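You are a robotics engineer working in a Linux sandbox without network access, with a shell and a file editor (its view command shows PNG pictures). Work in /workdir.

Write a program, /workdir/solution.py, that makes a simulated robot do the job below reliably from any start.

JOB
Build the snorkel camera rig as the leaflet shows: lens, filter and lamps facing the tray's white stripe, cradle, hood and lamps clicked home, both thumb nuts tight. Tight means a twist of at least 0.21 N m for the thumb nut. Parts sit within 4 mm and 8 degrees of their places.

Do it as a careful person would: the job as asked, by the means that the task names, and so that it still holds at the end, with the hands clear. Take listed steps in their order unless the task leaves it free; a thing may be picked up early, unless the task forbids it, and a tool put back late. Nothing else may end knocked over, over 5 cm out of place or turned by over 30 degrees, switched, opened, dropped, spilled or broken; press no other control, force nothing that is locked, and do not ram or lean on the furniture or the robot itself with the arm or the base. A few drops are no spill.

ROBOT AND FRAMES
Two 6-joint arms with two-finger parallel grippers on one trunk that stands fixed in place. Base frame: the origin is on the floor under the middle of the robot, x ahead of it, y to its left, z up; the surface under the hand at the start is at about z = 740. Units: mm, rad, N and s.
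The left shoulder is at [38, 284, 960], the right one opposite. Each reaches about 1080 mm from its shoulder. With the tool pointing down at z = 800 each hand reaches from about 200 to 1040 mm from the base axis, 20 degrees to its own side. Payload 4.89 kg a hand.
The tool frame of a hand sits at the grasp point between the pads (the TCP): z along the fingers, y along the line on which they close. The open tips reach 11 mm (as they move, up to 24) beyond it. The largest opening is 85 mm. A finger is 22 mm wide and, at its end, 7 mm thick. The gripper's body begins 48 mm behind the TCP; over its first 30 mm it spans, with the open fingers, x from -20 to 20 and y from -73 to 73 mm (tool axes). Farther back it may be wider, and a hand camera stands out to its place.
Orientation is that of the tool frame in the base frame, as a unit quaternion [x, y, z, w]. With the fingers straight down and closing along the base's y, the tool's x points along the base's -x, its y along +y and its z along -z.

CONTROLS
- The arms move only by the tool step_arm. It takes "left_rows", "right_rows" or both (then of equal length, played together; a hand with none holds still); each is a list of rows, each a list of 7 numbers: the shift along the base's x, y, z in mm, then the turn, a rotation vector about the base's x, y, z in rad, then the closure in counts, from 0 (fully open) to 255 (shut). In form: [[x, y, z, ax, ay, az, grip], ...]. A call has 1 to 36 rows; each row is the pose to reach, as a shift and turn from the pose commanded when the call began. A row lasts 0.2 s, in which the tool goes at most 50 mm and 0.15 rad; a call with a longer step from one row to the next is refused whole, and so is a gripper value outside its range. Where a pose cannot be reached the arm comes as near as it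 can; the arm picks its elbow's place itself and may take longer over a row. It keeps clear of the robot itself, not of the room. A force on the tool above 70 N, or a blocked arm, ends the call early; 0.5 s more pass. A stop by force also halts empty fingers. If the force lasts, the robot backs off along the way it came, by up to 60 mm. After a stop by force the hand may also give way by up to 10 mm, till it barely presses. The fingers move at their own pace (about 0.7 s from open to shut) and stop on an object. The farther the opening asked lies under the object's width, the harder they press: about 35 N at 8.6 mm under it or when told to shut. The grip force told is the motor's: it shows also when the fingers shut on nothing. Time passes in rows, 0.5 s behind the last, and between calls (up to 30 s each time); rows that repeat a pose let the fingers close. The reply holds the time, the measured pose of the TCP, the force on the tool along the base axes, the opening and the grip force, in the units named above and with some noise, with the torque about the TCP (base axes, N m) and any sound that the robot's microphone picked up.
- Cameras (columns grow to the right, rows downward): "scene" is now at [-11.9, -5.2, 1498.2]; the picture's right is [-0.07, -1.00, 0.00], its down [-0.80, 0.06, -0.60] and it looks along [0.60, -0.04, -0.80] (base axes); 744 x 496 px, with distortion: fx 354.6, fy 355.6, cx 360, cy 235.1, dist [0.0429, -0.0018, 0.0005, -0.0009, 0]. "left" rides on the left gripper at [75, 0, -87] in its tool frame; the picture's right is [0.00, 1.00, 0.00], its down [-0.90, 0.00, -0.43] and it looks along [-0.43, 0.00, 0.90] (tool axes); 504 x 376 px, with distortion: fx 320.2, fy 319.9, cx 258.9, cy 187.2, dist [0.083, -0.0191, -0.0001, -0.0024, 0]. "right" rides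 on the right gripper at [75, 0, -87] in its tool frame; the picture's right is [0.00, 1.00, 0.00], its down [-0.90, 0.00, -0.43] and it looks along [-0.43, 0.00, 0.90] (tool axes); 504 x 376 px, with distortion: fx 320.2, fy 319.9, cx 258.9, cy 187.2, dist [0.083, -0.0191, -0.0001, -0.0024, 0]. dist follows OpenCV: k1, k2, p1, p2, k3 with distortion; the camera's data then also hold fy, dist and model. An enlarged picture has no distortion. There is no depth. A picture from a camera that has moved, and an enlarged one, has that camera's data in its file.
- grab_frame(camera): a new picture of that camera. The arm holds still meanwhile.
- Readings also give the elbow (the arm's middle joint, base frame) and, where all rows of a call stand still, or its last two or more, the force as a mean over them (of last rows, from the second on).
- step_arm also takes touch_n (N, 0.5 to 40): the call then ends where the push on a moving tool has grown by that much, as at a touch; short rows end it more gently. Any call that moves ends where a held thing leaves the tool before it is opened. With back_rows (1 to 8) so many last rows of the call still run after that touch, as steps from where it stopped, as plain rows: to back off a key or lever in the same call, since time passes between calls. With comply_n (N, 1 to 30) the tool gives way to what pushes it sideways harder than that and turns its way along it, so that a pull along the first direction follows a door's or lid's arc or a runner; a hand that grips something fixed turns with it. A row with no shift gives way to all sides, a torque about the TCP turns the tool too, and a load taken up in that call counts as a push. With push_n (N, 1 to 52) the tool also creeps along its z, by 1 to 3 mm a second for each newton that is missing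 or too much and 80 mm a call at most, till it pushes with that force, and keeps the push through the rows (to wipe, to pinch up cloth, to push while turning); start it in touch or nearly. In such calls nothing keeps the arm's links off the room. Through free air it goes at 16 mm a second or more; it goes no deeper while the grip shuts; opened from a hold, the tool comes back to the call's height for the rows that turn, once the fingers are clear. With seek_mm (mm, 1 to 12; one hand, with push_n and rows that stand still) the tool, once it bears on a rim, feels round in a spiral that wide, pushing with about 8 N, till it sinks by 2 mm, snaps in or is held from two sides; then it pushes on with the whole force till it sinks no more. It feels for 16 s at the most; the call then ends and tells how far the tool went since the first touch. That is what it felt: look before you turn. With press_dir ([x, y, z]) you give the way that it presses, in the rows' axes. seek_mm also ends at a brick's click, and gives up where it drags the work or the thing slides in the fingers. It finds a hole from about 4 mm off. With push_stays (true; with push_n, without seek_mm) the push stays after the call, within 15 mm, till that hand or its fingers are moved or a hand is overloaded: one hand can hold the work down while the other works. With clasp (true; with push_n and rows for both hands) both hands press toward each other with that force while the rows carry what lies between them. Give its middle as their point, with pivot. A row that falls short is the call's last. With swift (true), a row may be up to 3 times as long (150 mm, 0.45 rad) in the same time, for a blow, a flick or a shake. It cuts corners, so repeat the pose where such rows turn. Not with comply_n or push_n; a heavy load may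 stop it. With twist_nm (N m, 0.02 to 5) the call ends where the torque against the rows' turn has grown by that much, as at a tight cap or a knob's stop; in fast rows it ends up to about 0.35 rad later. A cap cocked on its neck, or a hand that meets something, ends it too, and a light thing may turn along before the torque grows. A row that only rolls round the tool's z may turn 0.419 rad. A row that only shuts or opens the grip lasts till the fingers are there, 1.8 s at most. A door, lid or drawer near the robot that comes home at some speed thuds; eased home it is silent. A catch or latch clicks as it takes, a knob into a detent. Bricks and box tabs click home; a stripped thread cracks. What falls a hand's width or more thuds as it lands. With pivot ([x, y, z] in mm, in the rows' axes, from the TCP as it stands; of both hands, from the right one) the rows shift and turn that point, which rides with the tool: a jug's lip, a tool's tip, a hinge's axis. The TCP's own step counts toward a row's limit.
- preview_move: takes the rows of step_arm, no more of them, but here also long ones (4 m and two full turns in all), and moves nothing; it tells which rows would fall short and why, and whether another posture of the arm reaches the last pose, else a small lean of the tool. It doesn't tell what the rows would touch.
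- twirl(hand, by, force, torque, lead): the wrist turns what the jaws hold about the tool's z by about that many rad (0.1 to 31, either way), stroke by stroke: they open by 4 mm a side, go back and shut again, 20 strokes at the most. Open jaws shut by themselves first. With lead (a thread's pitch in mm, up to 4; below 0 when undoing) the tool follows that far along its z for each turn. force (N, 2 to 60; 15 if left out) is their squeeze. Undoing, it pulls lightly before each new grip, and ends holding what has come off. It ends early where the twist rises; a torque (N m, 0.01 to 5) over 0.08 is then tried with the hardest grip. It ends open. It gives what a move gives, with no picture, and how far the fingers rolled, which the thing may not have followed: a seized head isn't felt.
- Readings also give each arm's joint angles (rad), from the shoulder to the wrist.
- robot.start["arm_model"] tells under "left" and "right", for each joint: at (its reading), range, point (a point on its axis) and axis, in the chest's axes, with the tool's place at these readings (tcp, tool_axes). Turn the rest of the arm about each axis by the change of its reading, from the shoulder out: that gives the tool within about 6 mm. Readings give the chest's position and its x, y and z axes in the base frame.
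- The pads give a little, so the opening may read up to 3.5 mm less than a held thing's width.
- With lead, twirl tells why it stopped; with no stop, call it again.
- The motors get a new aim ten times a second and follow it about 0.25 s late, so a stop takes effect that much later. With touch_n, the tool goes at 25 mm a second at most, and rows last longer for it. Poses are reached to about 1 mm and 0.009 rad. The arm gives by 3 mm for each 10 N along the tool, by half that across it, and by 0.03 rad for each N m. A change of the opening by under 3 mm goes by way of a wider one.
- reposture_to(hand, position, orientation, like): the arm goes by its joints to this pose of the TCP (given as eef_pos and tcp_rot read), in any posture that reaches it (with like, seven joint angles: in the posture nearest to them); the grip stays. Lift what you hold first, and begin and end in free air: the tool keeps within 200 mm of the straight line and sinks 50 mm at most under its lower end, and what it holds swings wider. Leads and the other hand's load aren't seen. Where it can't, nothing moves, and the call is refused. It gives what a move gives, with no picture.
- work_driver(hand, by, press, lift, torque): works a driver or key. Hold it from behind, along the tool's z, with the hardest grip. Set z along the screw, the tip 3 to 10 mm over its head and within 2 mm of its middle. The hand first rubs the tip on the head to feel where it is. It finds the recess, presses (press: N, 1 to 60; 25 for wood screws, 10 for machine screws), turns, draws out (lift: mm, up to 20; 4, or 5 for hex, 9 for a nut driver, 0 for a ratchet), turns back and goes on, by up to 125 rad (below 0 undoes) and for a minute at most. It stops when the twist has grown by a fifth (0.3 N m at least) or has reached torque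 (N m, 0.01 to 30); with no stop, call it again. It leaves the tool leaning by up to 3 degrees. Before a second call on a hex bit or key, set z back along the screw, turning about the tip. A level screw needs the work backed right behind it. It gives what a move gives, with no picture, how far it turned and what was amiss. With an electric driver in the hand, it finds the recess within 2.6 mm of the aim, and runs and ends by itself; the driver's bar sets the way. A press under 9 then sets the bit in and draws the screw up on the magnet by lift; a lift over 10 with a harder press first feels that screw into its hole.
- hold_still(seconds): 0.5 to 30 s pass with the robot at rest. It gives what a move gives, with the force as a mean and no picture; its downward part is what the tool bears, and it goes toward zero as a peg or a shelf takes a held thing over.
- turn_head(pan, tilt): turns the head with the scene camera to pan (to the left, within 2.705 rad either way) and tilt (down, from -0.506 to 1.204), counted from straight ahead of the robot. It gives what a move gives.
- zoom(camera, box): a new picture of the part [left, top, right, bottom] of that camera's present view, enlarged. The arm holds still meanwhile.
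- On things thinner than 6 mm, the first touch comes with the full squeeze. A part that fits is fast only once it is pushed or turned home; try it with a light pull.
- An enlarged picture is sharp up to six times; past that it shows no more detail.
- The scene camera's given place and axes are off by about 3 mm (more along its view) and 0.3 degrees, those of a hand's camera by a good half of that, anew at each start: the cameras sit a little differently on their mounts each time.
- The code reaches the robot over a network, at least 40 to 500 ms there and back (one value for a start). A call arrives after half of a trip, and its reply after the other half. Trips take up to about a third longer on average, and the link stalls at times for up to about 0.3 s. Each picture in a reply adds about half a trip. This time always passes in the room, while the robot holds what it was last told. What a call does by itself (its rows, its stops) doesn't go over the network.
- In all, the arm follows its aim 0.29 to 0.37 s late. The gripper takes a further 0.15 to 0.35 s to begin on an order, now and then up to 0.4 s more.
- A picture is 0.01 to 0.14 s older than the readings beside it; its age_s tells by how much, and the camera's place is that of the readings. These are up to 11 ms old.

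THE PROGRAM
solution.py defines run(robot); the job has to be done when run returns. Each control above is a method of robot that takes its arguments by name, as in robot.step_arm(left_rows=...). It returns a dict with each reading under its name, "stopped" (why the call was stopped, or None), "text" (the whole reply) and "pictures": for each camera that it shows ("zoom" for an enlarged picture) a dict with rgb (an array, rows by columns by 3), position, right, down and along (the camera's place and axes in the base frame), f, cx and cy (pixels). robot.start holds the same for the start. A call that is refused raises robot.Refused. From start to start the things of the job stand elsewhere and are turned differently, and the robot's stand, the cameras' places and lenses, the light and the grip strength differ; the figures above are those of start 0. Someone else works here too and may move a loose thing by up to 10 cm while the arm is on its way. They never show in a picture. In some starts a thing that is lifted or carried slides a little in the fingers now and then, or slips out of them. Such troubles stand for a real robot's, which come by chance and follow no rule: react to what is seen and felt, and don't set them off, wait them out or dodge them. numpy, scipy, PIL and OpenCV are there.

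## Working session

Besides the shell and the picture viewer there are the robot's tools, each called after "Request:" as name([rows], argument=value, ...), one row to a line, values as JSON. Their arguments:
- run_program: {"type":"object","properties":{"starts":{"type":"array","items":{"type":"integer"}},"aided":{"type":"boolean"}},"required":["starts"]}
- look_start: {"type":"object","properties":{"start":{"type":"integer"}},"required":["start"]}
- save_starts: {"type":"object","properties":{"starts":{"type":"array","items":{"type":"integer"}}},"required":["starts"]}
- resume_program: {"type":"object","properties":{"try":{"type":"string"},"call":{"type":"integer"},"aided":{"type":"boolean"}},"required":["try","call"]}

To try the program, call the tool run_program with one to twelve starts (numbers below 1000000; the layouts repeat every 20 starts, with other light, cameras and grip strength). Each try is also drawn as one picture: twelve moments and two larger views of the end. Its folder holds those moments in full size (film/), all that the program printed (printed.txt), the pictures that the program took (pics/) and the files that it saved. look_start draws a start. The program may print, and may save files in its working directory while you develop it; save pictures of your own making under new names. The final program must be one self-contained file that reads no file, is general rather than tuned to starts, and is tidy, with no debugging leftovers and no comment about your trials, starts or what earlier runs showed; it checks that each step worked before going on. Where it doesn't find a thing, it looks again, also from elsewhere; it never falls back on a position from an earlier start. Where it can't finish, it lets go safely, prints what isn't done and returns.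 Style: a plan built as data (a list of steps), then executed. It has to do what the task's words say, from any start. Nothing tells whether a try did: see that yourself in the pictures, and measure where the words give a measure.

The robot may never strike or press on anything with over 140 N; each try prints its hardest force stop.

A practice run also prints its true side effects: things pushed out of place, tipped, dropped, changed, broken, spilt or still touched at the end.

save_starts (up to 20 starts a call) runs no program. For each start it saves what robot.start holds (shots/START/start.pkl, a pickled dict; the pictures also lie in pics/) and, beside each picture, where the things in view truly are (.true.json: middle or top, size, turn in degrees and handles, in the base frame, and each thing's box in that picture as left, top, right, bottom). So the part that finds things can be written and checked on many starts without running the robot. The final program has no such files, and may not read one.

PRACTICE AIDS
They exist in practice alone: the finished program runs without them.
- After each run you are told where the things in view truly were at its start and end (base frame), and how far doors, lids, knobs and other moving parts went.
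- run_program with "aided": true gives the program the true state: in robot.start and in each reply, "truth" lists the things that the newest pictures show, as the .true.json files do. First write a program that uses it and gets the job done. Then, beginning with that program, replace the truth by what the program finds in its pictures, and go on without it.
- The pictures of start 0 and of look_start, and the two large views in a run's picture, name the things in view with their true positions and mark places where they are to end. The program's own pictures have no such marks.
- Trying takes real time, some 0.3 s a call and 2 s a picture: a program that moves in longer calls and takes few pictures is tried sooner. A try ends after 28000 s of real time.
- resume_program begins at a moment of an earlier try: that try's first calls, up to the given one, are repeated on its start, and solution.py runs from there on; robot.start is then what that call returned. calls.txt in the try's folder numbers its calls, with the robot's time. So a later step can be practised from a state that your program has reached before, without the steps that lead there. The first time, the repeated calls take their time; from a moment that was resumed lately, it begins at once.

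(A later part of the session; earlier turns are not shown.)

```bash
cd /workdir && cat src/60_sight.py src/80_plan.py dev/extra.py
```

```text
# ----------------------------------------------------------------------------
# Looking
# ----------------------------------------------------------------------------

LEVEL_MOVE = np.array([1, 1, 0, 0, 0, 0.02])
SLIDE = frame((0, 0, 0), Z, X, Y)   # the pads' plane, as the xy-plane of a frame in the tool
MOUNT_DOUBT = np.array([2, 2, 2, 0.004, 0.004, 0.004])


def distance_moved(shape, A, B):
    return norm(apply(A, shape.corners) - apply(B, shape.corners)).max()


class Sight:
    def __init__(self, link, world, hands):
        self.link, self.world, self.hands = link, world, hands
        self.scene_mount = np.eye(4)
        self.table_colour = {}

    def colours(self, camera, view, others):
        """The view's colours, less the pixels of the robot and of these other things."""
        view.blockers = [(thing.shape, thing.place) for thing in others]
        uv = grid(*[np.linspace(0, n - 1, 40) for n in view.size])
        points = view.at_height(uv, self.world.level)
        bare = (self.world.inland(points) > 10) & ~view.blocked(points)
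        if bare.sum() > 150 or camera not in self.table_colour:
            self.table_colour[camera] = np.median(np.log(sample(view.rgb, uv[bare] if bare.any() else uv) + 12), 0)
        colours = Colours(view, self.table_colour[camera])
        for shape, T in view.fixtures + view.blockers:
            colours.cover(shape, T)
        return colours

    def search(self, colours, thing, shape):
        """Where a thing stands, anywhere on the table in this view; None if it doesn't show."""
        if thing is self.world.leaflet:
            foot = colours.foot_of_print(self.world.level)
            facing = pose(foot, -np.pi / 2 * Z) @ pose(-shape.low[1] * Y)
            return best(colours.judge(shape, [trace(colours.view, shape, facing, 70, 0.5)]))
        turn = 0 if SAME.get(thing.kind) is ALL_ROUND else np.pi
        judged = []
        for spot in colours.spots(shape, self.world.level + shape.middle[2], 4 if turn else 8):
            T = pose((*spot[:2], self.world.level))
            if self.world.inland(T[None, :3, 3])[0] > -10:
                judged += colours.judge(shape, colours.guesses(shape, T, max(12, 0.6 * shape.radius), turn))
        return best(judged)

    def survey(self):
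        """Finds all that stands on the table with the scene camera."""
        world = self.world
        for hand in self.hands:
            hand.park()
        self.link.call("turn_head", pan=0.0, tilt=0.92)
        quarters = itertools.product([(-0.8, 0.02), (-0.02, 0.8)], [(-0.55, 0.0), (-0.04, 0.51)])
        view = View(stitch([self.link.zoom("scene", *zip(*quarter)) for quarter in quarters]), self.scene_mount)
        colours = self.colours("scene", view, [])
        for hand in self.hands:
            posture = Posture(hand.side, hand.place)
            colours.open[view.shadow(posture.shoulder + posture.limbs)] = 0
        rim = colours.rim_of_table()
        world.outline = ConvexHull(view.at_height(rim, world.level)[:, :2]).equations
        table = cv2.fillConvexPoly(np.zeros_like(colours.open), rim, 1)

        shapes = {thing: world.whole(thing) for thing in world.carried_by(None)}
        for stayed in (True, False, False):
            for thing, shape in list(shapes.items()):
                if stayed:
                    place = best(colours.judge(shape, [] if thing.place is None else [thing.place]))
                else:
                    place, thing.studied = self.search(colours, thing, shape), False
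                thing.put(place)
                if place is not None:
                    colours.cover(shape, place)
                    view.blockers.append((shapes.pop(thing), place))
                if thing is world.leaflet and (place is not None or not stayed):
                    colours.open &= table
        return view

    def sweep(self, thing):
        """Looks for a thing with the hands' cameras, all over the table."""
        world, shape = self.world, self.world.whole(thing)
        for hand in self.hands:
            for x, y in ((450, 130), (450, 420), (720, 420), (950, 380), (720, 130), (950, 130)):
                target = np.array([x, y * SIDES[hand.side], world.level])
                if self.face(hand, target, 420, Posture(hand.side, tool_pose(target, 0)).swing, -0.1):
                    others = world.known(thing, *world.carried_by(thing))
                    thing.put(self.search(self.colours(hand.side, hand.look(), others), thing, shape))
                    if thing.place is not None:
                        return
        raise Trouble(f"no {thing.kind} is to be seen")

    def face(self, hand, target, distance, yaw, tilt=0.0):
        """Takes a hand's camera to where it faces the target; tells whether there is such a place."""
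        goal = hand.space.vantage(target, distance, yaw, tilt, *hand.bulk)
        if goal is not None:
            self.make_way(hand)
            hand.travel(goal)
        return goal is not None

    def make_way(self, hand):
        for other in self.hands:
            if other is not hand:
                other.park()

    def locate(self, hand, thing, turn=0.2):
        """Finds a thing on the table in a new view of the hand's camera; gives that view."""
        view, shape = hand.look(), self.world.whole(thing)
        colours = self.colours(hand.side, view, self.world.known(thing, *self.world.carried_by(thing)))
        turn = 0 if SAME.get(thing.kind) is ALL_ROUND else turn
        place = best(colours.judge(shape, colours.guesses(shape, thing.place, 20, turn)))
        if place is None:
            place, thing.studied = self.search(colours, thing, shape), False
        thing.put(None if place is None else settle(view, shape, place, LEVEL_MOVE, (0.6, 0.35))[0])
        if place is None:
            raise Trouble(f"the {thing.kind} is not where it was")
        return view

    def locate_part(self, hand, part):
        """The same for a part, which may be in the stand."""
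        view = self.locate(hand, part.carrier or part)
        if part.carrier:
            view.blockers = [(thing.shape, thing.place) for thing in self.world.known(part)]
            part.put(settle(view, part.shape, part.place, (1, 1, 0, 0.02, 0.02, 0.03), (1.2, 0.7, 0.4))[0], part.carrier)

    def study(self, part):
        """Looks at a part's front or back, which tells for sure which way it faces."""
        hand = self.nearer_hand(part.place)
        swing = Posture(hand.side, tool_pose(part.place[:3, 3], 0)).swing
        yaw = swing + wrap(2 * (heading(part.place) + np.pi / 2 - swing)) / 2
        if self.face(hand, apply(part.place, part.shape.middle), 230, yaw, -0.3):
            self.locate(hand, part, np.pi)
        part.studied = True

    def nearer_hand(self, T):
        return min(self.hands, key=lambda hand: abs(T[1, 3] - 420 * SIDES[hand.side]))

    def calibrate(self, scene):
        """Finds how the three cameras really sit, from views of the tray from all round."""
        world, tray = self.world, self.world.tray
        views = []
        for hand in self.hands:
            for yaw, tilt, distance in ((-1.9, 0.1, 280), (0, -0.35, 330), (1.9, 0.1, 280)):
                swing = Posture(hand.side, tool_pose(tray.place[:3, 3], 0)).swing
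                if self.face(hand, tray.place[:3, 3] + 50 * Z, distance, swing + yaw, tilt):
                    views.append((hand, self.locate(hand, tray, 0.1), tray.place))
        first = scene.blockers[1][1]
        start = np.mean([place for *_, place in views], 0)
        start = pose(start[:3, 3], heading(start) * Z)

        def unpack(x):
            mounts = {hand: pose(*part.reshape(2, 3)) for hand, part in zip(self.hands, x[4:].reshape(2, 6))}
            return start @ pose(x[:3], x[3] * Z), mounts

        def sightings(x):
            place, mounts = unpack(x)
            return [(view, tray.shape, inverse(view.told @ mounts[hand]) @ place) for hand, view, _ in views]

        x, found = fit(sightings, [3, 3, 1, 0.02, *MOUNT_DOUBT, *MOUNT_DOUBT], (3.5, 2.5, 1.6, 1.0, 0.6, 0.4))
        if found < 0.5:
            raise Trouble("the views of the tray don't agree")
        place, mounts = unpack(x)
        for hand in self.hands:
            hand.mount = mounts[hand]
        error = place[:3, 3] - first[:3, 3]
        self.scene_mount = inverse(scene.told) @ shifted(scene.camera, error)
        for thing in world.carried_by(None):
            if thing.place is not None:
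                thing.put(shifted(thing.place, error))
        tray.put(place)
        world.level, tray.doubt = place[2, 3], 0

    def measure_tray(self, hand):
        """Finds the tray anew, to a fraction of a millimetre; gives the view."""
        tray = self.world.tray
        if not self.face(hand, tray.place[:3, 3] + 50 * Z, 290, np.arctan2(*hand.place[1::-1, 1]) - np.pi / 2):
            raise Trouble("the tray can't be looked at")
        view = hand.look()
        view.blockers = [(thing.shape, thing.place) for thing in self.world.known(tray)]
        place, found = settle(view, tray.shape, tray.place, 3 * LEVEL_MOVE, (2.5, 1.6, 1.0, 0.6, 0.4))
        if found < 0.5:
            view = self.locate(hand, tray)
            view.blockers = [(thing.shape, thing.place) for thing in self.world.known(tray)]
            place, found = settle(view, tray.shape, tray.place, LEVEL_MOVE, (1.0, 0.6, 0.4))
        tray.put(place)
        return view

    def is_seated(self, view, part):
        view.blockers = [(thing.shape, thing.place) for thing in self.world.known(part)]
        place, found = settle(view, part.shape, part.place, (1, 1, 1, 0, 0, 0.02), (1.6, 1.0, 0.6))
        return found > 0.3 and distance_moved(part.shape, place, part.place) < 4

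    def measure_hold(self, hand):
        """Finds how the held part sits between the fingers."""
        part = hand.held
        view = hand.look(apply(part.place, part.shape.corners))
        pads = hand.place @ SLIDE
        loose, firm = (5, 5, 0.5, 0.01, 0.01, 0.15), (0.3, 0.3, 0.3, 0.006, 0.006, 0.01)
        colours = self.colours(hand.side, view, [])
        starts = [part.place] + colours.guesses(part.shape, part.place, 14, 0.6, pads)
        place, found = max((settle(view, part.shape, T, loose, (1.6, 0.9, 0.5, 0.3), pads) for T in starts), key=lambda result: result[1])
        if norm(place[:3, 3] - part.place[:3, 3]) < 1.5 and norm(turn_between(place, part.place)) < 0.04:
            place, found = settle(view, part.shape, part.place, firm, (0.9, 0.5, 0.3), pads)
        if found < 0.3:
            raise Trouble(f"the {part.kind} doesn't show in the {hand.side} hand")
        part.put(place, hand)
# ----------------------------------------------------------------------------
# The plan, in the leaflet's order
# ----------------------------------------------------------------------------

def on_posts(kind, height, finish="rest"):
    return Step(kind, tuple((x, 0, height) for x in both(POST_X)), tuple(rim for rim in POST_RIMS if rim > height), finish)


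POST_RIMS = (POST_TOP, 136.0)   # the post's end, and the shoulder under its thread
PLAN = [
    Step("cradle", ((0, 0, DECK),), (18.6,), "click"),
    Step("camera", ((-6.5, 0, 24),), (38,), "rest"),
    Step("insert", ((32.3, 0, 24),), (38,), "rest"),
    Step("hood", ((0, 0, 24),), (66,), "click"),
    Step("filter", ((RAIL_X, -26.4, 29),), (72.7, 66), "rest"),
    on_posts("weight", DECK),
    on_posts("grip", 26),
    Step("bar", ((0, 0, 98),), POST_RIMS, "rest"),
    on_posts("float", 108),
    on_posts("nut", 136, "screw"),
    on_posts("lamp", 155, "click"),
]


def run(robot):
    builder, left = Builder(robot), list(PLAN)
    try:
        builder.prepare()
        while left:
            builder.do(left[0])
            print("done:", left.pop(0).kind)
    except Trouble as trouble:
        print(f"stopped: {trouble}. Not done: {', '.join(step.kind for step in left)}")
    finally:
        builder.withdraw()
import sys as _sys, pickle as _pickle, time as _time, traceback as _tb
_log = open('log.txt', 'w'); _B = []; _n = [0]; _print = print
def _say(*a): _print(*a, file=_log, flush=True)
def print(*a): _say('###', *a); _print(*a) if not str(a[0]).startswith('done') else None
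def _r(v, n=1): return np.round(np.asarray(v, float), n).tolist()
_call = Link.call
def _call2(self, control, **k):
    r = _call(self, control, **k); _n[0] += 1
    if control in ('step_arm', 'twirl', 'hold_still'):
        s = k.get('hand') or ('left' if 'left_rows' in k else 'right'); h = [x for x in _B[0].hands if x.side == s][0]
        o = {a: b for a, b in k.items() if not a.endswith('rows') and a not in ('press_dir', 'hand')}
        ex = {a: b for a, b in r.items() if a in ('heard', 'fingers rolled', 'strokes') or 'first touch' in a}
        t = _B[0].world.tray.place; part = ''
        if h.held and t is not None: part = '%s@%s' % (h.held.kind, _r((inverse(t) @ h.held.place)[:3, 3], 2))
        _say('  %d %.0fs %s n%d' % (_n[0], r['clock'], s[0], len(k.get(s + '_rows', []))), _r(r[s + '_eef_pos']), 'F', _r(r[s + '_ft_force'], 0), 'w', r[s + '_gripper_width'], part, o or '', (r['stopped'] or '')[:110].replace('the force on the tool changed by as much as was asked; the commanded pose now lies on the row', 'TOUCH'), ex or '')
    return r
Link.call = _call2
_look = Hand.look; _why = ['']
def _look2(self, points=None):
    v = _look(self, points); W = self.world
    st = [(t.kind, t.place, getattr(t.carrier, 'kind', getattr(t.carrier, 'side', None))) for t in W.things]
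    _pickle.dump(dict(why=_why[0], side=self.side, rgb=v.rgb.astype(np.uint8), f=v.f, centre=v.centre, told=v.told, mount=self.mount, tool=self.place, width=self.width, things=st, level=W.level, outline=W.outline, truth=self.link.readings.get('truth')), open('v%04d.pkl' % _n[0], 'wb'))
    _say('  %d look %s bias' % (_n[0], _why[0]), _r(self.bias)); return v
Hand.look = _look2
_settle = settle; _quiet = [0]
def settle(view, shape, T, sigma, spreads, about=None):
    P, f = _settle(view, shape, T, sigma, spreads, about)
    if not _quiet[0]:
        A = T if about is None else about
        _say('     settle', [k for k, s in SHAPES.items() if s is shape], 'd', _r(A[:3, :3].T @ (P - T)[:3, 3], 2), _r(A[:3, :3].T @ turn_between(T, P), 3), 'share %.2f' % f, 's', sigma[0])
    return P, f
def _wrap(cls, name, quiet=0):
    f = getattr(cls, name)
    def g(self, *a, **k):
        d = [getattr(x, 'kind', getattr(x, 'side', '')) for x in a if isinstance(x, (Thing, Hand, Step))]
        _why[0] = name; _quiet[0] += quiet
        if cls is not Colours: _say('>', name, *d, *['%s tilt %.0f effort %.1f' % (x.hand.side, np.degrees(np.arcsin(x.grasp.tool[2, 0])), x.effort) for x in a if isinstance(x, Choice)])
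        try: r = f(self, *a, **k)
        finally: _quiet[0] -= quiet
        if name == 'survey': _say('   ', [(t.kind, None if t.place is None else _r([*t.place[:3, 3], np.degrees(heading(t.place))], 0)) for t in self.world.things])
        if name == 'calibrate': _say('   ', [_r(h.mount[:3, 3], 2) + _r(turn_between(np.eye(4), h.mount), 4) for h in self.hands], _r(self.world.tray.place[:3, 3], 2))
        if name == 'locate': _say('    at', _r([*a[1].place[:3, 3], np.degrees(heading(a[1].place))]))
        return r
    setattr(cls, name, g)
for _m in 'survey sweep locate study calibrate measure_tray is_seated measure_hold'.split(): _wrap(Sight, _m)
for _m in 'pick relay set_down seat recover withdraw'.split(): _wrap(Builder, _m)
_wrap(Colours, 'judge', 1)
_init = Builder.__init__
def _init2(self, robot): _init(self, robot); _B.append(self)
Builder.__init__ = _init2
_run = run
def run(robot):
    t = _time.time()
    try: _run(robot)
    except BaseException: _say(_tb.format_exc()); raise
    finally: _say('real %.0f s' % (_time.time() - t))
```

```bash
cd /workdir && cat src/70_work.py
```

```text
# ----------------------------------------------------------------------------
# Handling the parts
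# ----------------------------------------------------------------------------

OVER_RIM = 18.0     # how far over its first rim a part is brought before it is lined up
BY_RELAY = 25.0     # the effort that is counted for setting a part down on the way
TIGHT = 0.3         # N m


@dataclass(frozen=True)
class Step:
    kind: str
    seats: tuple    # in the tray's frame; every part faces the same way as the tray
    rims: tuple     # heights at which the part may catch on its way down
    finish: str     # "rest", "click" or "screw"


@dataclass
class Choice:
    effort: float
    hand: Hand = None
    grasp: Grasp = None
    place: np.ndarray = None    # the part's pose, of those that are the same to it, that the grasp refers to


def least(choices):
    return min(choices, key=lambda choice: choice.effort, default=Choice(np.inf))


class Builder:
    def __init__(self, robot):
        self.link, self.world = Link(robot), World()
        self.hands = [Hand(self.link, self.world, side) for side in SIDES]
        self.sight = Sight(self.link, self.world, self.hands)

    # Choosing

    def reaches(self, part, place, rise=0.0, seating=False):
        """For each hand and grasp, the handiest way to work at the part when it has this pose."""
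        choices = {}
        for hand in self.hands:
            space = Space(hand.side, self.world, part)
            for grasp in GRASPS[part.kind]:
                if grasp.seats or not seating:
                    openings = (grasp.parting, grasp.width) if seating else (grasp.opening,)
                    effort, turned = handiest(space, part.kind, place, inverse(grasp.tool), rise, openings)
                    if effort < np.inf:
                        choices[hand, grasp] = Choice(effort + grasp.cost, hand, grasp, turned)
        return choices

    def seatings(self, part, step, seat):
        return self.reaches(part, self.world.tray.place @ pose(seat), step.rims[0] - seat[2] + OVER_RIM, True)

    @staticmethod
    def direct(picks, seatings):
        return least(replace(picks[key], effort=picks[key].effort + seatings[key].effort) for key in picks if key in seatings)

    def choose(self, step, seats):
        """Which part goes to which seat next, and how it is picked up."""
        parts = self.world.loose(step.kind)
        for part in parts:
            if part.place is None:
                self.sight.sweep(part.carrier or part)
        picks = {part: self.reaches(part, part.place) for part in parts}
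        seatings = {seat: self.seatings(parts[0], step, seat) for seat in seats}
        ways = {(part, seat): self.direct(picks[part], seatings[seat]) for part in parts for seat in seats}
        pairs = min((list(zip(order, seats)) for order in itertools.permutations(parts)),
                    key=lambda pairs: sum(min(ways[pair].effort, BY_RELAY) for pair in pairs))
        part, seat = min(pairs, key=lambda pair: ways[pair].effort)
        return part, seat, ways[part, seat], picks[part], seatings[seat]

    def stopovers(self, part):
        """Upright poses of the part on free spots of the table."""
        turns = [0.0] if SAME.get(part.kind) is ALL_ROUND else heading(self.world.tray.place) + np.arange(8) * np.pi / 4
        return [pose(spot, turn * Z) for spot in self.world.free_spots(part, 5) for turn in turns]

    def relay(self, part, picks, seatings):
        """Moves a part to where it can be picked up for its seat."""
        options = []
        for place in self.stopovers(part) if part.carrier is None else []:
            there = self.reaches(part, place)
            pick = self.direct(picks, there)
            options.append((pick.effort + self.direct(there, seatings).effort, pick, place))
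        effort, pick, place = min(options, key=lambda option: option[0], default=(np.inf, None, None))
        if effort == np.inf:
            raise Trouble(f"there is no way to bring the {part.kind} to its seat")
        self.pick(part, pick)
        self.set_down(pick.hand, [place])

    # Picking up and setting down

    def pick(self, part, choice):
        hand, grasp = choice.hand, choice.grasp
        load = (part.shape, inverse(grasp.tool))
        part.put(choice.place, part.carrier)
        above = Space(hand.side, self.world, part).hover(part.place @ grasp.tool, 0, grasp.opening, load)
        self.sight.make_way(hand)
        hand.opening = grasp.opening
        hand.travel(above)
        self.sight.locate_part(hand, part)
        goal = part.place @ grasp.tool
        if (norm(part.place[:3, 3] - choice.place[:3, 3]) > 20
                or Space(hand.side, self.world, part).effort(goal, 0, [grasp.opening], load) == np.inf):
            raise Trouble(f"the {part.kind} has moved")

        hand.go(shifted(goal, (above[2, 3] - goal[2, 3]) * Z))
        hand.move(goal, 10, touch_n=7)
        if hand.place[2, 3] > goal[2, 3] + 3:
            (part.carrier or part).put(None)
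            raise Trouble(f"the fingers met something on their way down to the {part.kind}")
        hand.settle(goal, np.zeros((1, 3)), 0.9)
        hand.grip(0)
        if not max(grasp.width - 5, grasp.width / 2) < hand.width < grasp.width + 3:
            (part.carrier or part).put(None)
            hand.grip(grasp.opening)
            raise Trouble(f"the fingers did not close on the {part.kind}")
        # The pads centre the part between them and square it up.
        off = inverse(hand.place) @ goal
        part.put(hand.place @ pose(off[:3, 3] * (1, 0, 1), turn_between(np.eye(4), off) * Y) @ load[1], hand)
        hand.grasp = grasp
        hand.rise(30)

    def bring(self, hand, places, rise):
        """Carries the held part to a hover over the handiest of these poses, and sees how it is held; gives that pose."""
        part, space = hand.held, hand.space
        effort, place = min((handiest(space, part.kind, place, part.local, rise, [hand.grasp.parting]) for place in places),
                            key=lambda option: option[0], default=(np.inf, None))
        if effort == np.inf:
            raise Trouble(f"the {hand.side} hand can't put the {part.kind} there")
        hand.travel(space.hover(place @ inverse(part.local), rise, *hand.bulk))
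        self.sight.measure_hold(hand)
        return place

    def let_go(self, hand, place, carrier=None):
        hand.held.put(place, carrier)
        hand.grip(hand.grasp.parting)

    def set_down(self, hand, places):
        part = hand.held
        place = self.bring(hand, places, 0)
        goal = place @ inverse(part.local)
        hand.go(shifted(goal, (hand.place[2, 3] - goal[2, 3]) * Z))
        hand.move(shifted(goal, 6 * Z), 10, touch_n=5) or hand.move(shifted(goal, -4 * Z), 2, touch_n=4)
        self.let_go(hand, place)
        hand.rise(30)

    # Seating

    def height(self, part):
        return part.place[2, 3] - self.world.tray.place[2, 3]

    def lower(self, hand, place, rims):
        """Lines the held part up over each rim and lowers it until it bears on something other than a rim."""
        part, rims = hand.held, list(rims)
        seated, goal = place[2, 3] - self.world.tray.place[2, 3], place @ inverse(part.local)
        holes = [(x, 0, 0) for x in both(POST_X)] if part.kind == "bar" else [(0, 0, 0)]
        hand.go(shifted(goal, (hand.place[2, 3] - goal[2, 3]) * Z))
        while True:
            ahead = [rim for rim in rims if rim < self.height(part) - 5]
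            heights = [self.height(part)]
            end = ahead[0] + 3.5 if ahead else seated - 4
            while heights[-1] > end:
                slow = any(-6 < heights[-1] - rim < 6 for rim in rims + [seated])
                heights.append(max(heights[-1] - (2.5 if slow else 5), end))
            poses = [shifted(goal, (height - seated) * Z) for height in heights[1:]]
            if not hand.follow(poses, touch_n=5) and ahead:
                hand.settle(poses[-1], apply(part.local, holes), 0.35 if len(holes) == 1 else 0.6)
                continue
            caught = [rim for rim in rims if abs(rim - self.height(part)) < 2.5]
            if not caught:
                return
            rims.remove(caught[0])
            hand.press(6, seek_mm=2.5)
            if self.height(part) > caught[0] - 2.5 or self.height(part) < seated + 1.5:
                return
            goal = shifted(goal, (part.place - place)[:3, 3] * (1, 1, 0))

    def rest(self, hand, place):
        if abs(hand.held.place[2, 3] - place[2, 3]) > 2:
            return False
        self.let_go(hand, place, self.world.tray)
        return True

    def click(self, hand, place):
        if hand.held.place[2, 3] > place[2, 3] + 17:
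            return False
        for force in (10, 20):
            if "snap" not in self.link.heard:
                hand.press(force)
        return "snap" in self.link.heard and self.rest(hand, place)

    def screw(self, hand, place):
        nut = hand.held
        if nut.place[2, 3] > place[2, 3] + 12:
            return False
        hand.press(4)
        on_axis = shifted(place, (nut.place[2, 3] - place[2, 3]) * Z) @ hand.grasp.tool
        self.let_go(hand, place, self.world.tray)
        hand.follow([on_axis])
        hand.settle(on_axis, np.zeros((1, 3)), 0.4)
        for _ in range(4):
            stopped = self.link.call("twirl", hand=hand.side, by=22, force=15, torque=TIGHT, lead=1.0)["stopped"]
            hand.opening = max(hand.width, hand.grasp.parting)
            if stopped and "torque" in stopped:
                return True
        raise Trouble("the nut does not get tight")

    def seat(self, hand, step, seat):
        """Puts the held part on its seat and lets go."""
        part, rise = hand.held, step.rims[0] - seat[2] + OVER_RIM
        for _ in range(3):
            place = self.bring(hand, [self.world.tray.place @ pose(seat)], rise)
            self.link.heard = ""
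            self.lower(hand, place, step.rims)
            done = getattr(self, step.finish)(hand, place)
            hand.rise(30 if done else rise - part.place[2, 3] + place[2, 3])
            if done:
                return
            self.sight.measure_tray(hand)
        raise Trouble(f"the {part.kind} does not go onto its seat")

    # The steps

    def prepare(self):
        scene = self.sight.survey()
        for thing in (self.world.leaflet, self.world.tray):
            if thing.place is None:
                self.sight.sweep(thing)
        self.sight.calibrate(scene)

    def free_seats(self, step):
        taken = [part.local[:3, 3] for part in self.world.carried_by(self.world.tray) if part.kind == step.kind]
        return [seat for seat in step.seats if all(norm(seat - place) > 20 for place in taken)]

    def mount(self, step):
        """Mounts one part of this step."""
        for part in self.world.loose(step.kind):
            if part.kind not in SAME and part.carrier is None and part.place is not None and not part.studied:
                self.sight.study(part)
        part, seat, choice, picks, seatings = self.choose(step, self.free_seats(step))
        if choice.effort > BY_RELAY:
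            self.relay(part, picks, seatings)
            return
        self.pick(part, choice)
        self.seat(choice.hand, step, seat)
        part.doubt = 0
        if not self.sight.is_seated(self.sight.measure_tray(choice.hand), part):
            print(f"the {part.kind} doesn't show at its seat")

    def recover(self):
        """Gets the hands free and clear, and looks for whatever is lost."""
        for hand in self.hands:
            hand.rise()
            if hand.held:
                self.set_down(hand, self.stopovers(hand.held))
        if len(self.world.known()) < len(self.world.things):
            self.sight.survey()
            if self.world.tray.place is None:
                self.sight.sweep(self.world.tray)
            self.sight.measure_tray(self.sight.nearer_hand(self.world.tray.place))

    def do(self, step):
        troubles = 0
        for _ in range(12):
            if not self.free_seats(step):
                return
            try:
                if troubles:
                    self.recover()
                self.mount(step)
                troubles = 0
            except Trouble as trouble:
                print(f"{step.kind}: {trouble}")
                troubles += 1
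        if self.free_seats(step):
            raise Trouble(f"giving up on the {step.kind}")

    def withdraw(self):
        for hand in self.hands:
            with suppress(Trouble):
                hand.rise()
                if hand.held:
                    self.set_down(hand, self.stopovers(hand.held))
            with suppress(Trouble):
                hand.park()
```

```bash
cd /workdir && cut -c1-220 runs/018_start0/log.txt | sed -n 1,170p
```

```text
> survey
  1 3s l n12 [400.6, 598.7, 1081.8] F [0.0, 0.0, -0.0] w 85.0    
  2 6s r n11 [402.1, -599.5, 1079.7] F [-2.0, -1.0, 0.0] w 85.4    
    [('leaflet', [905.0, -54.0, 740.0, -92.0]), ('tray', [573.0, 8.0, 740.0, -90.0]), ('bar', [696.0, -90.0, 740.0, 92.0]), ('stand', [654.0, 392.0, 740.0, -107.0]), ('hood', [442.0, 110.0, 740.0, -45.0]), ('cradle', [62
> calibrate
  8 31s l n18 [592.9, 30.4, 957.1] F [0.0, -0.0, 0.0] w 85.0    
> locate left tray
  9 look locate bias [0.5, -0.6, 0.1]
     settle ['tray'] d [0.01, -0.01, 0.0] [0.0, 0.0, -0.0] share 0.75 s 1.0
    at [570.4, 7.3, 740.0, -89.9]
  10 36s l n15 [449.8, 68.4, 965.9] F [-1.0, -1.0, 0.0] w 85.0    
> locate left tray
  11 look locate bias [0.1, -0.6, -0.2]
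     settle ['tray'] d [0.02, 0.14, 0.0] [0.0, 0.0, -0.001] share 0.69 s 1.0
    at [571.6, 12.1, 740.0, -90.2]
  12 41s l n15 [567.5, -16.7, 958.2] F [0.0, -0.0, -0.0] w 85.0    
> locate left tray
  13 look locate bias [0.2, -0.4, -0.2]
     settle ['tray'] d [-0.15, 0.01, 0.0] [0.0, 0.0, 0.0] share 0.80 s 1.0
    at [567.1, 11.7, 740.0, -90.0]
  14 46s l n16 [399.8, 601.7, 1080.8] F [-0.0, 1.0, 1.0] w 85.0    
  15 50s r n16 [559.2, 40.9, 959.3] F [-0.0, 0.0, -0.0] w 85.4    
> locate right tray
  16 look locate bias [-0.6, 0.2, 1.2]
     settle ['tray'] d [-0.05, 0.01, 0.0] [0.0, 0.0, -0.0] share 0.80 s 1.0
    at [568.4, 9.6, 740.0, -89.8]
  17 55s r n15 [450.7, -57.5, 963.9] F [-1.0, -0.0, 0.0] w 85.4    
> locate right tray
  18 look locate bias [-0.5, 0.5, 0.9]
     settle ['tray'] d [-0.02, -0.03, 0.0] [0.0, 0.0, -0.0] share 0.69 s 1.0
    at [570.2, 10.9, 740.0, -89.6]
  19 60s r n15 [591.6, -9.1, 958.0] F [-1.0, -0.0, -0.0] w 85.4    
> locate right tray
  20 look locate bias [-0.5, 0.4, 1.3]
     settle ['tray'] d [-0.04, -0.0, 0.0] [0.0, 0.0, 0.0] share 0.77 s 1.0
    at [568.0, 11.7, 740.0, -89.8]
    [[-2.17, -0.39, -0.72, 0.0018, -0.0009, 0.002], [2.89, -2.44, -0.01, -0.0041, -0.0077, 0.005]] [569.02, 10.45, 740.14]
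> study cradle
  21 67s r n19 [400.2, -600.1, 1078.6] F [0.0, 0.0, 1.0] w 85.4    
  22 70s l n11 [592.8, 274.9, 859.2] F [-0.0, 1.0, 0.0] w 85.0    
> locate left cradle
  23 look locate bias [0.2, -0.4, -0.2]
     settle ['cradle'] d [-0.02, 0.13, 0.0] [0.0, 0.0, 0.001] share 0.64 s 1.0
    at [621.5, 222.6, 740.1, -148.5]
> pick cradle left tilt 0 effort 1.6
  24 75s l n13 [620.2, 221.8, 859.2] F [1.0, -0.0, -1.0] w 56.2    
> locate left cradle
  25 look locate bias [-0.0, 0.0, 0.1]
     settle ['cradle'] d [-0.01, 0.0, 0.0] [0.0, 0.0, -0.001] share 0.67 s 1.0
    at [621.4, 223.3, 740.1, -148.6]
  26 77s l n2 [621.1, 223.3, 859.5] F [0.0, -1.0, -1.0] w 56.2    
  27 81s l n9 [621.5, 222.3, 773.8] F [0.0, -0.0, -1.0] w 56.2  {'touch_n': 7}  
  28 82s l n1 [621.8, 224.1, 774.8] F [0.0, -0.0, 0.0] w 56.2    
  29 83s l n1 [621.6, 223.0, 773.7] F [-0.0, -0.0, -0.0] w 56.2    
  30 86s l n1 [621.2, 223.2, 773.9] F [-0.0, -0.0, 0.0] w 39.9    
  31 88s l n5 [620.2, 223.2, 859.8] F [-0.0, -0.0, -1.0] w 39.9 cradle@[-212.96, 50.95, 85.9]   
> seat left cradle
  32 89s l n4 [620.6, 223.2, 990.9] F [1.0, 0.0, 0.0] w 39.9 cradle@[-213.02, 51.34, 217.0]   
  33 92s l n9 [568.6, 9.4, 987.9] F [0.0, -0.0, -0.0] w 39.9 cradle@[0.68, -0.52, 214.0]   
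  34 94s l n4 [571.9, 11.1, 860.1] F [-0.0, -0.0, -0.0] w 39.9 cradle@[-0.79, 2.92, 86.2]   
> measure_hold left
  35 look measure_hold bias [0.4, -0.3, 0.1]
     settle ['cradle'] d [-2.34, 0.65, 0.29] [-0.002, -0.001, 0.008] share 0.75 s 5
     settle ['cradle'] d [-4.0, 7.56, -0.46] [-0.01, 0.011, 0.128] share 0.45 s 5
     settle ['cradle'] d [-11.79, 7.31, 0.27] [-0.0, -0.001, 0.083] share 0.58 s 5
  36 96s l n2 [568.0, 11.1, 859.8] F [-0.0, -1.0, -1.0] w 39.9 cradle@[-0.29, -0.93, 88.3]   
  37 100s l n14 [567.8, 10.6, 792.5] F [-1.0, 0.0, -0.0] w 39.9 cradle@[0.22, -1.12, 21.0] {'touch_n': 5}  
  38 100s l n1 [569.1, 11.0, 793.4] F [1.0, 0.0, 0.0] w 39.9 cradle@[0.08, 0.18, 21.9]   
  39 102s l n5 [568.7, 10.8, 788.3] F [1.0, -1.0, -2.0] w 39.9 cradle@[0.28, -0.22, 16.8] {'touch_n': 5} stopped in row 4 (left hand): the force on the tool changed by as much as was asked; the commanded pose now li {'he
  40 120s l n3 [564.4, 9.2, 787.3] F [-8.0, -5.0, 5.0] w 39.9 cradle@[1.56, -4.66, 15.8] {'push_n': 6, 'seek_mm': 2.5}  {'the left tool went since the first touch': [-4.6, -1.6, -1.0]}
  41 121s l n3 [564.4, 9.6, 787.2] F [-0.0, 1.0, 2.0] w 40.2 cradle@[1.3, -4.8, 15.71] {'touch_n': 5} stopped in row 3 (left hand): the force on the tool changed by as much as was asked; the commanded pose now li 
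  42 122s l n1 [564.4, 9.5, 787.2] F [0.0, -0.0, 0.0] w 48.2    
  43 124s l n4 [565.0, 9.4, 847.1] F [-0.0, -1.0, -0.0] w 48.2    
> measure_tray left
  44 126s l n4 [565.8, -38.9, 963.6] F [1.0, -0.0, 0.0] w 48.2    
  45 look measure_tray bias [0.4, -0.6, -0.3]
     settle ['tray'] d [1.21, -0.67, 0.0] [0.0, 0.0, -0.002] share 0.38 s 3.0
> locate left tray
  46 look locate bias [0.4, -0.5, -0.4]
     settle [] d [-0.0, 0.01, 0.0] [0.0, 0.0, 0.0] share 0.74 s 1.0
    at [564.4, 9.2, 740.1, -92.4]
     settle ['tray'] d [-0.01, 0.04, 0.0] [0.0, 0.0, 0.0] share 0.82 s 1.0
> is_seated cradle
     settle ['cradle'] d [0.64, -0.12, 1.69] [0.0, 0.0, -0.0] share 0.66 s 1
### done: cradle
> study camera
  47 131s l n8 [835.0, 107.2, 988.2] F [-0.0, 0.0, -1.0] w 48.2    
> locate left camera
  48 look locate bias [0.3, -0.5, -0.1]
     settle ['camera'] d [-0.02, 0.0, 0.0] [0.0, 0.0, -0.0] share 0.75 s 1.0
    at [881.8, 264.7, 740.1, -18.0]
> pick camera left tilt 0 effort 2.4
  49 138s l n18 [869.8, 230.2, 950.0] F [-0.0, 0.0, 0.0] w 75.2    
  50 140s l n6 [882.2, 265.1, 940.0] F [-1.0, -0.0, 1.0] w 75.2    
  51 141s l n3 [882.5, 267.5, 863.8] F [1.0, -1.0, -0.0] w 75.1    
> locate left camera
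  52 look locate bias [0.6, -0.8, -0.3]
     settle ['camera'] d [0.01, 0.02, 0.0] [0.0, 0.0, 0.001] share 0.74 s 1.0
    at [882.1, 263.1, 740.1, -17.8]
  53 143s l n2 [881.7, 262.3, 865.2] F [-0.0, -1.0, -1.0] w 75.0    
  54 148s l n9 [880.1, 264.3, 779.4] F [-0.0, 0.0, 1.0] w 74.7  {'touch_n': 7}  
  55 149s l n1 [881.0, 264.1, 780.3] F [0.0, 0.0, -1.0] w 75.1    
  56 151s l n1 [881.1, 264.1, 780.5] F [-0.0, 1.0, 0.0] w 58.7    
  57 153s l n5 [880.8, 264.1, 865.1] F [1.0, 0.0, -2.0] w 58.7 camera@[-266.89, 306.06, 84.6]   
> seat left camera
  58 154s l n3 [880.8, 264.2, 939.7] F [-0.0, 0.0, -2.0] w 58.7 camera@[-266.99, 306.06, 159.2]   
  59 157s l n11 [564.1, 15.0, 941.8] F [1.0, -0.0, -0.0] w 58.7 camera@[-4.68, 0.1, 161.3]   
  60 159s l n3 [566.3, 18.4, 864.8] F [0.0, -1.0, -1.0] w 58.7 camera@[-8.25, 2.23, 84.3]   
> measure_hold left
  61 look measure_hold bias [0.0, -0.8, -0.2]
     settle ['camera'] d [-2.21, 0.7, 0.3] [0.002, -0.004, 0.019] share 0.82 s 5
  62 161s l n2 [563.7, 16.8, 864.8] F [0.0, -0.0, -1.0] w 58.7 camera@[-6.52, -0.9, 86.69]   
  63 164s l n10 [563.9, 15.9, 820.3] F [0.0, 0.0, -1.0] w 58.7 camera@[-5.7, -0.74, 42.19] {'touch_n': 5}  
  64 165s l n1 [564.7, 16.9, 819.0] F [-0.0, -1.0, -2.0] w 58.7 camera@[-6.73, 0.02, 40.89]   
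  65 167s l n8 [563.8, 16.6, 804.9] F [0.0, 1.0, 1.0] w 58.7 camera@[-6.32, -0.86, 26.79] {'touch_n': 5} stopped in row 7 (left hand): the force on the tool changed by as much as was asked; the commanded pose now li 
  66 168s l n4 [564.9, 16.9, 863.0] F [0.0, 0.0, -2.0] w 58.7 camera@[-6.74, 0.22, 84.89]   
> measure_tray left
  67 170s l n4 [613.2, 8.1, 964.9] F [0.0, 1.0, -1.0] w 58.7 camera@[0.42, 49.31, 186.79]   
  68 look measure_tray bias [0.2, -0.4, 0.4]
     settle ['tray'] d [-0.05, 0.11, 0.0] [0.0, 0.0, 0.0] share 0.78 s 3.0
  69 172s l n4 [565.0, 16.0, 861.9] F [1.0, 0.0, 0.0] w 58.7 camera@[-6.35, 0.7, 84.38]   
> measure_hold left
  70 look measure_hold bias [0.4, -0.3, -0.2]
     settle ['camera'] d [0.1, 0.02, 0.07] [-0.0, -0.001, 0.001] share 0.80 s 5
     settle ['camera'] d [0.05, 0.04, 0.05] [0.0, -0.001, 0.001] share 0.80 s 0.3
  71 174s l n2 [564.6, 15.9, 862.2] F [-1.0, -1.0, -1.0] w 58.7 camera@[-6.24, 0.17, 83.95]   
  72 177s l n9 [564.0, 17.0, 820.6] F [0.0, 1.0, -0.0] w 58.7 camera@[-6.94, -0.47, 42.35] {'touch_n': 5}  
  73 178s l n1 [564.0, 16.0, 819.0] F [0.0, 0.0, -2.0] w 58.7 camera@[-6.32, -0.43, 40.75]   
  74 179s l n1 [564.8, 16.0, 820.6] F [0.0, 0.0, -0.0] w 58.7 camera@[-6.35, 0.37, 42.35]   
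  75 180s l n1 [565.0, 16.1, 819.2] F [-1.0, -1.0, -1.0] w 58.7 camera@[-6.08, 0.57, 40.95]   
  76 181s l n1 [564.7, 16.8, 820.3] F [-0.0, 1.0, -1.0] w 58.7 camera@[-7.15, 0.61, 42.05]   
  77 182s l n1 [564.0, 15.8, 819.8] F [0.0, 0.0, -1.0] w 58.7 camera@[-6.12, -0.42, 41.55]   
  78 183s l n1 [564.0, 17.2, 819.3] F [0.0, -0.0, -0.0] w 58.7 camera@[-7.14, -0.47, 41.05]   
  79 184s l n1 [565.0, 15.8, 820.1] F [-1.0, 0.0, -1.0] w 58.7 camera@[-6.16, 0.57, 41.85]   
  80 186s l n8 [564.3, 15.5, 805.2] F [0.0, -0.0, 1.0] w 58.7 camera@[-5.75, -0.11, 26.95] {'touch_n': 5} stopped in row 7 (left hand): the force on the tool changed by as much as was asked; the commanded pose now li 
  81 188s l n4 [564.2, 15.2, 863.8] F [-0.0, -1.0, -1.0] w 58.7 camera@[-5.53, -0.2, 85.55]   
> measure_tray left
  82 190s l n4 [614.4, 7.3, 964.0] F [0.0, 0.0, -1.0] w 58.7 camera@[0.6, 50.97, 185.75]   
  83 look measure_tray bias [0.2, -0.4, 0.3]
     settle ['tray'] d [0.23, -0.19, 0.0] [0.0, 0.0, 0.0] share 0.78 s 3.0
  84 192s l n4 [563.3, 16.4, 863.0] F [-1.0, -0.0, -2.0] w 58.7 camera@[-6.52, -0.91, 85.31]   
> measure_hold left
  85 look measure_hold bias [0.5, -0.5, -0.2]
     settle ['camera'] d [0.08, -0.03, -0.01] [0.001, -0.0, 0.001] share 0.80 s 5
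     settle ['camera'] d [0.03, -0.01, -0.01] [0.001, -0.0, 0.0] share 0.80 s 0.3
  86 194s l n2 [564.4, 16.5, 862.5] F [-0.0, -1.0, -0.0] w 58.7 camera@[-6.56, 0.43, 84.29]   
  87 196s l n9 [564.5, 16.9, 819.6] F [0.0, 0.0, -1.0] w 58.7 camera@[-7.33, 0.12, 41.39] {'touch_n': 5}  
  88 197s l n1 [564.3, 16.0, 820.3] F [-1.0, 0.0, -2.0] w 58.7 camera@[-6.42, -0.04, 42.09]   
  89 200s l n9 [563.8, 16.9, 804.9] F [-0.0, -1.0, 1.0] w 58.7 camera@[-7.01, -0.19, 26.69] {'touch_n': 5} stopped in row 8 (left hand): the force on the tool changed by as much as was asked; the commanded pose now li 
  90 201s l n4 [563.9, 17.1, 864.0] F [0.0, 1.0, -2.0] w 58.7 camera@[-7.14, -0.17, 85.79]   
> measure_tray left
  91 203s l n4 [611.5, 7.9, 963.8] F [-0.0, -0.0, -1.0] w 58.7 camera@[0.2, 48.29, 185.6]   
  92 look measure_tray bias [0.4, -0.6, -0.0]
     settle ['tray'] d [0.07, 0.18, 0.0] [0.0, 0.0, -0.0] share 0.77 s 3.0
### camera: the camera does not go onto its seat
> recover
  93 205s l n2 [611.4, 7.8, 963.8] F [-1.0, -1.0, -2.0] w 58.7 camera@[0.28, 47.91, 185.76]   
> set_down left
  94 207s l n2 [611.7, 7.9, 990.9] F [-0.0, 1.0, -2.0] w 58.7 camera@[0.17, 48.2, 212.86]   
  95 211s l n18 [596.1, 212.6, 990.4] F [0.0, 0.0, -1.0] w 58.7 camera@[-204.48, 23.66, 212.35]   
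  96 213s l n6 [590.7, 271.8, 989.6] F [-1.0, 0.0, -0.0] w 58.7 camera@[-263.13, 15.91, 211.55]   
  97 215s l n4 [588.1, 269.9, 865.3] F [0.0, 0.0, -1.0] w 58.7 camera@[-261.13, 13.38, 87.25]   
> measure_hold left
  98 look measure_hold bias [0.2, -0.3, 0.0]
     settle ['camera'] d [0.19, -0.05, -0.04] [0.0, 0.0, 0.003] share 0.79 s 5
     settle ['camera'] d [1.96, -1.18, -0.93] [0.005, 0.004, -0.033] share 0.61 s 5
     settle ['camera'] d [0.05, 0.02, -0.02] [0.0, 0.0, 0.001] share 0.79 s 0.3
  99 217s l n2 [589.2, 269.8, 865.2] F [-0.0, -0.0, -2.0] w 58.7 camera@[-261.64, 14.24, 87.16]   
  100 221s l n9 [590.9, 270.4, 782.5] F [0.0, -0.0, -1.0] w 58.7 camera@[-262.32, 16.22, 4.46] {'touch_n': 5}  
  101 222s l n5 [590.8, 270.0, 781.0] F [0.0, -0.0, 0.0] w 58.7 camera@[-261.76, 16.06, 2.96] {'touch_n': 4} stopped in row 3 (left hand): the force on the tool changed by as much as was asked; the commanded pose now li 
```

```bash
cd /workdir && for s in 1 3; do echo == $s; grep -A3 -E "^> (measure_hold|is_seated)" runs/018_start$s/log.txt | grep -E "settle|>" | cut -c1-120 | head -40; grep -E "^    \[\[" runs/018_start$s/log.txt; done; cat dev/data.py | head -60
```

```text
== 1
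> measure_hold left
     settle ['cradle'] d [-1.56, 0.55, -0.54] [0.005, 0.001, 0.005] share 0.71 s 5
     settle ['cradle'] d [2.93, 0.76, -0.18] [0.008, 0.002, 0.178] share 0.44 s 5
> is_seated cradle
     settle ['cradle'] d [0.8, -0.22, 1.38] [0.0, 0.0, 0.005] share 0.64 s 1
> study camera
> measure_hold left
     settle ['camera'] d [-2.32, 0.28, -0.46] [0.001, -0.0, 0.02] share 0.80 s 5
> is_seated camera
     settle ['camera'] d [0.08, 0.4, 1.2] [0.0, 0.0, 0.002] share 0.78 s 1
> pick insert left tilt 0 effort 3.1
> measure_hold left
     settle ['insert'] d [-1.64, 0.42, -0.54] [0.0, 0.004, 0.003] share 0.85 s 5
     settle ['insert'] d [0.22, 3.41, 0.01] [0.0, -0.0, 0.081] share 0.65 s 5
> is_seated insert
     settle ['insert'] d [0.53, -0.02, 0.64] [0.0, 0.0, 0.0] share 0.72 s 1
> study hood
> measure_hold left
     settle ['hood'] d [-0.46, -0.08, -0.89] [0.003, 0.007, 0.005] share 0.62 s 5
     settle ['hood'] d [10.49, -1.17, -0.34] [-0.0, 0.001, 0.179] share 0.30 s 5
> is_seated hood
     settle ['hood'] d [-0.72, -0.23, 0.82] [0.0, 0.0, 0.007] share 0.62 s 1
> pick filter left tilt 0 effort 2.2
> measure_hold left
     settle ['filter'] d [-0.53, -0.27, -0.39] [-0.001, -0.002, -0.009] share 0.77 s 5
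     settle ['filter'] d [-1.95, 2.78, -0.65] [-0.002, -0.0, -0.012] share 0.82 s 5
> measure_hold left
     settle ['filter'] d [-0.28, -0.14, 0.03] [0.001, -0.001, -0.008] share 0.82 s 5
     settle ['filter'] d [1.84, 4.65, 0.02] [0.001, -0.001, 0.109] share 0.82 s 5
    [[-1.4, 0.34, -3.34, 0.0014, 0.0005, -0.0003], [-2.38, 2.56, 3.1, 0.0044, 0.0037, -0.0012]] [697.38, 128.55, 739.86]
== 3
> measure_hold left
     settle ['cradle'] d [-1.67, 0.72, -0.15] [-0.002, -0.0, 0.002] share 0.73 s 5
     settle ['cradle'] d [1.23, -1.8, -0.62] [0.008, 0.003, 0.033] share 0.46 s 5
> is_seated cradle
     settle ['cradle'] d [0.68, -0.25, 1.76] [0.0, 0.0, -0.001] share 0.74 s 1
> study camera
> measure_hold right
     settle ['camera'] d [-1.49, 0.45, -0.13] [-0.004, 0.001, -0.004] share 0.85 s 5
> is_seated camera
     settle ['camera'] d [0.84, -0.58, 0.82] [0.0, 0.0, 0.015] share 0.78 s 1
> pick insert left tilt 0 effort 3.1
> measure_hold left
     settle ['insert'] d [-1.24, 0.54, 0.02] [0.001, -0.001, 0.001] share 0.86 s 5
     settle ['insert'] d [-1.41, 0.9, 0.12] [0.001, -0.001, -0.006] share 0.71 s 5
> is_seated insert
     settle ['insert'] d [0.49, -1.25, 0.58] [0.0, 0.0, 0.0] share 0.76 s 1
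> study hood
> measure_hold right
     settle ['hood'] d [-0.56, 0.28, -0.33] [-0.004, 0.004, -0.0] share 0.61 s 5
     settle ['hood'] d [4.79, -4.15, -0.09] [-0.01, 0.009, -0.015] share 0.27 s 5
> measure_hold right
     settle ['hood'] d [-2.29, 0.74, -0.18] [-0.001, 0.005, 0.002] share 0.71 s 5
> measure_hold right
     settle ['hood'] d [-0.49, 0.01, -0.28] [-0.004, 0.003, -0.007] share 0.61 s 5
     settle ['hood'] d [2.74, -3.46, 0.7] [0.004, -0.005, -0.021] share 0.29 s 5
> measure_hold right
     settle ['hood'] d [-0.76, 0.44, -0.19] [-0.0, 0.006, 0.003] share 0.70 s 5
     settle ['hood'] d [-0.26, 0.28, -0.12] [-0.002, 0.003, 0.003] share 0.70 s 0.3
> measure_hold right
     settle ['hood'] d [-0.21, 0.44, -0.28] [0.002, 0.003, 0.005] share 0.60 s 5
     settle ['hood'] d [-2.69, -4.02, -0.25] [0.0, 0.004, -0.046] share 0.23 s 5
> measure_hold right
     settle ['hood'] d [-0.43, 0.31, -0.17] [-0.003, 0.004, 0.003] share 0.71 s 5
     settle ['hood'] d [-0.2, 0.22, -0.14] [-0.003, 0.003, 0.003] share 0.71 s 0.3
> measure_hold right
     settle ['hood'] d [-0.11, 0.22, -0.25] [-0.003, 0.002, -0.004] share 0.64 s 5
     settle ['hood'] d [-0.35, -2.0, 0.33] [0.003, -0.002, 0.021] share 0.26 s 5
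> measure_hold right
     settle ['hood'] d [-1.05, 0.37, -0.27] [-0.002, 0.006, 0.003] share 0.70 s 5
     settle ['hood'] d [-0.44, 0.19, -0.16] [-0.003, 0.003, 0.003] share 0.70 s 0.3
    [[-0.73, -0.27, -4.08, -0.003, 0.0011, -0.0083], [-0.19, -1.39, 2.54, -0.0011, 0.0014, -0.0028]] [651.36, -139.44, 738.24]
import pickle,glob,json,numpy as np
NAMES={'camera tray':'tray','snorkel camera':'camera','anti-fog insert':'insert','dive filter':'filter','bridge bar':'bar','trim weight':'weight','hand grip':'grip','foam float':'float','housing cradle':'cradle','housing hood':'hood','thumb nut':'nut','dive lamp':'lamp','filter block':'stand','leaflet':'leaflet'}
def tiles(s):
    return pickle.load(open(glob.glob(f'/workdir/runs/01[567]_start{s}/survey.pkl')[0],'rb'))
def truth(s):
    al=[t for p,T in tiles(s) for t in T]
    for f in glob.glob(f'/workdir/shots/{s}/pics/*.true.json'):
        j=json.load(open(f)); al+=j if isinstance(j,list) else j.get('things',[])
    out=[]
    for t in al:
        if not any(o['name']==t['name'] and np.linalg.norm(np.subtract(o['centre'],t['centre']))<5 for o in out): out.append(t)
    return out
def poses(m,s):
    out=[]
    for t in truth(s):
        k=NAMES[t['name']]; sh=m.SHAPES[k]
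        R=m.pose(turn=[0,0,np.radians(t['yaw'])])
        T=m.pose(t['centre'])@R@m.pose(-sh.middle)
        T[2,3]=746 if k in('insert','filter') else 740
        out.append((k,T))
    f=[T for k,T in out if k=='filter'][0]
    out.append(('stand',f@m.pose([0,23,-6])))
    return out
def draw(m,v,items,scale=1,img=None):
    import cv2
    im=cv2.resize((255*(v.rgb/255)**.75).astype(np.uint8),None,fx=scale,fy=scale,interpolation=cv2.INTER_CUBIC) if img is None else img
    for sh,T,*c in items:
        idx=sh.outline(m.apply(m.inverse(T),v.camera[:3,3]))
        uv=((v.project(m.apply(T,sh.points[idx]))+.5)*scale-.5).round().astype(int)
        ok=(uv>=0).all(1)&(uv<im.shape[1::-1]).all(1)
        im[uv[ok,1],uv[ok,0]]=c[0] if c else (255,0,255)
    return im
```

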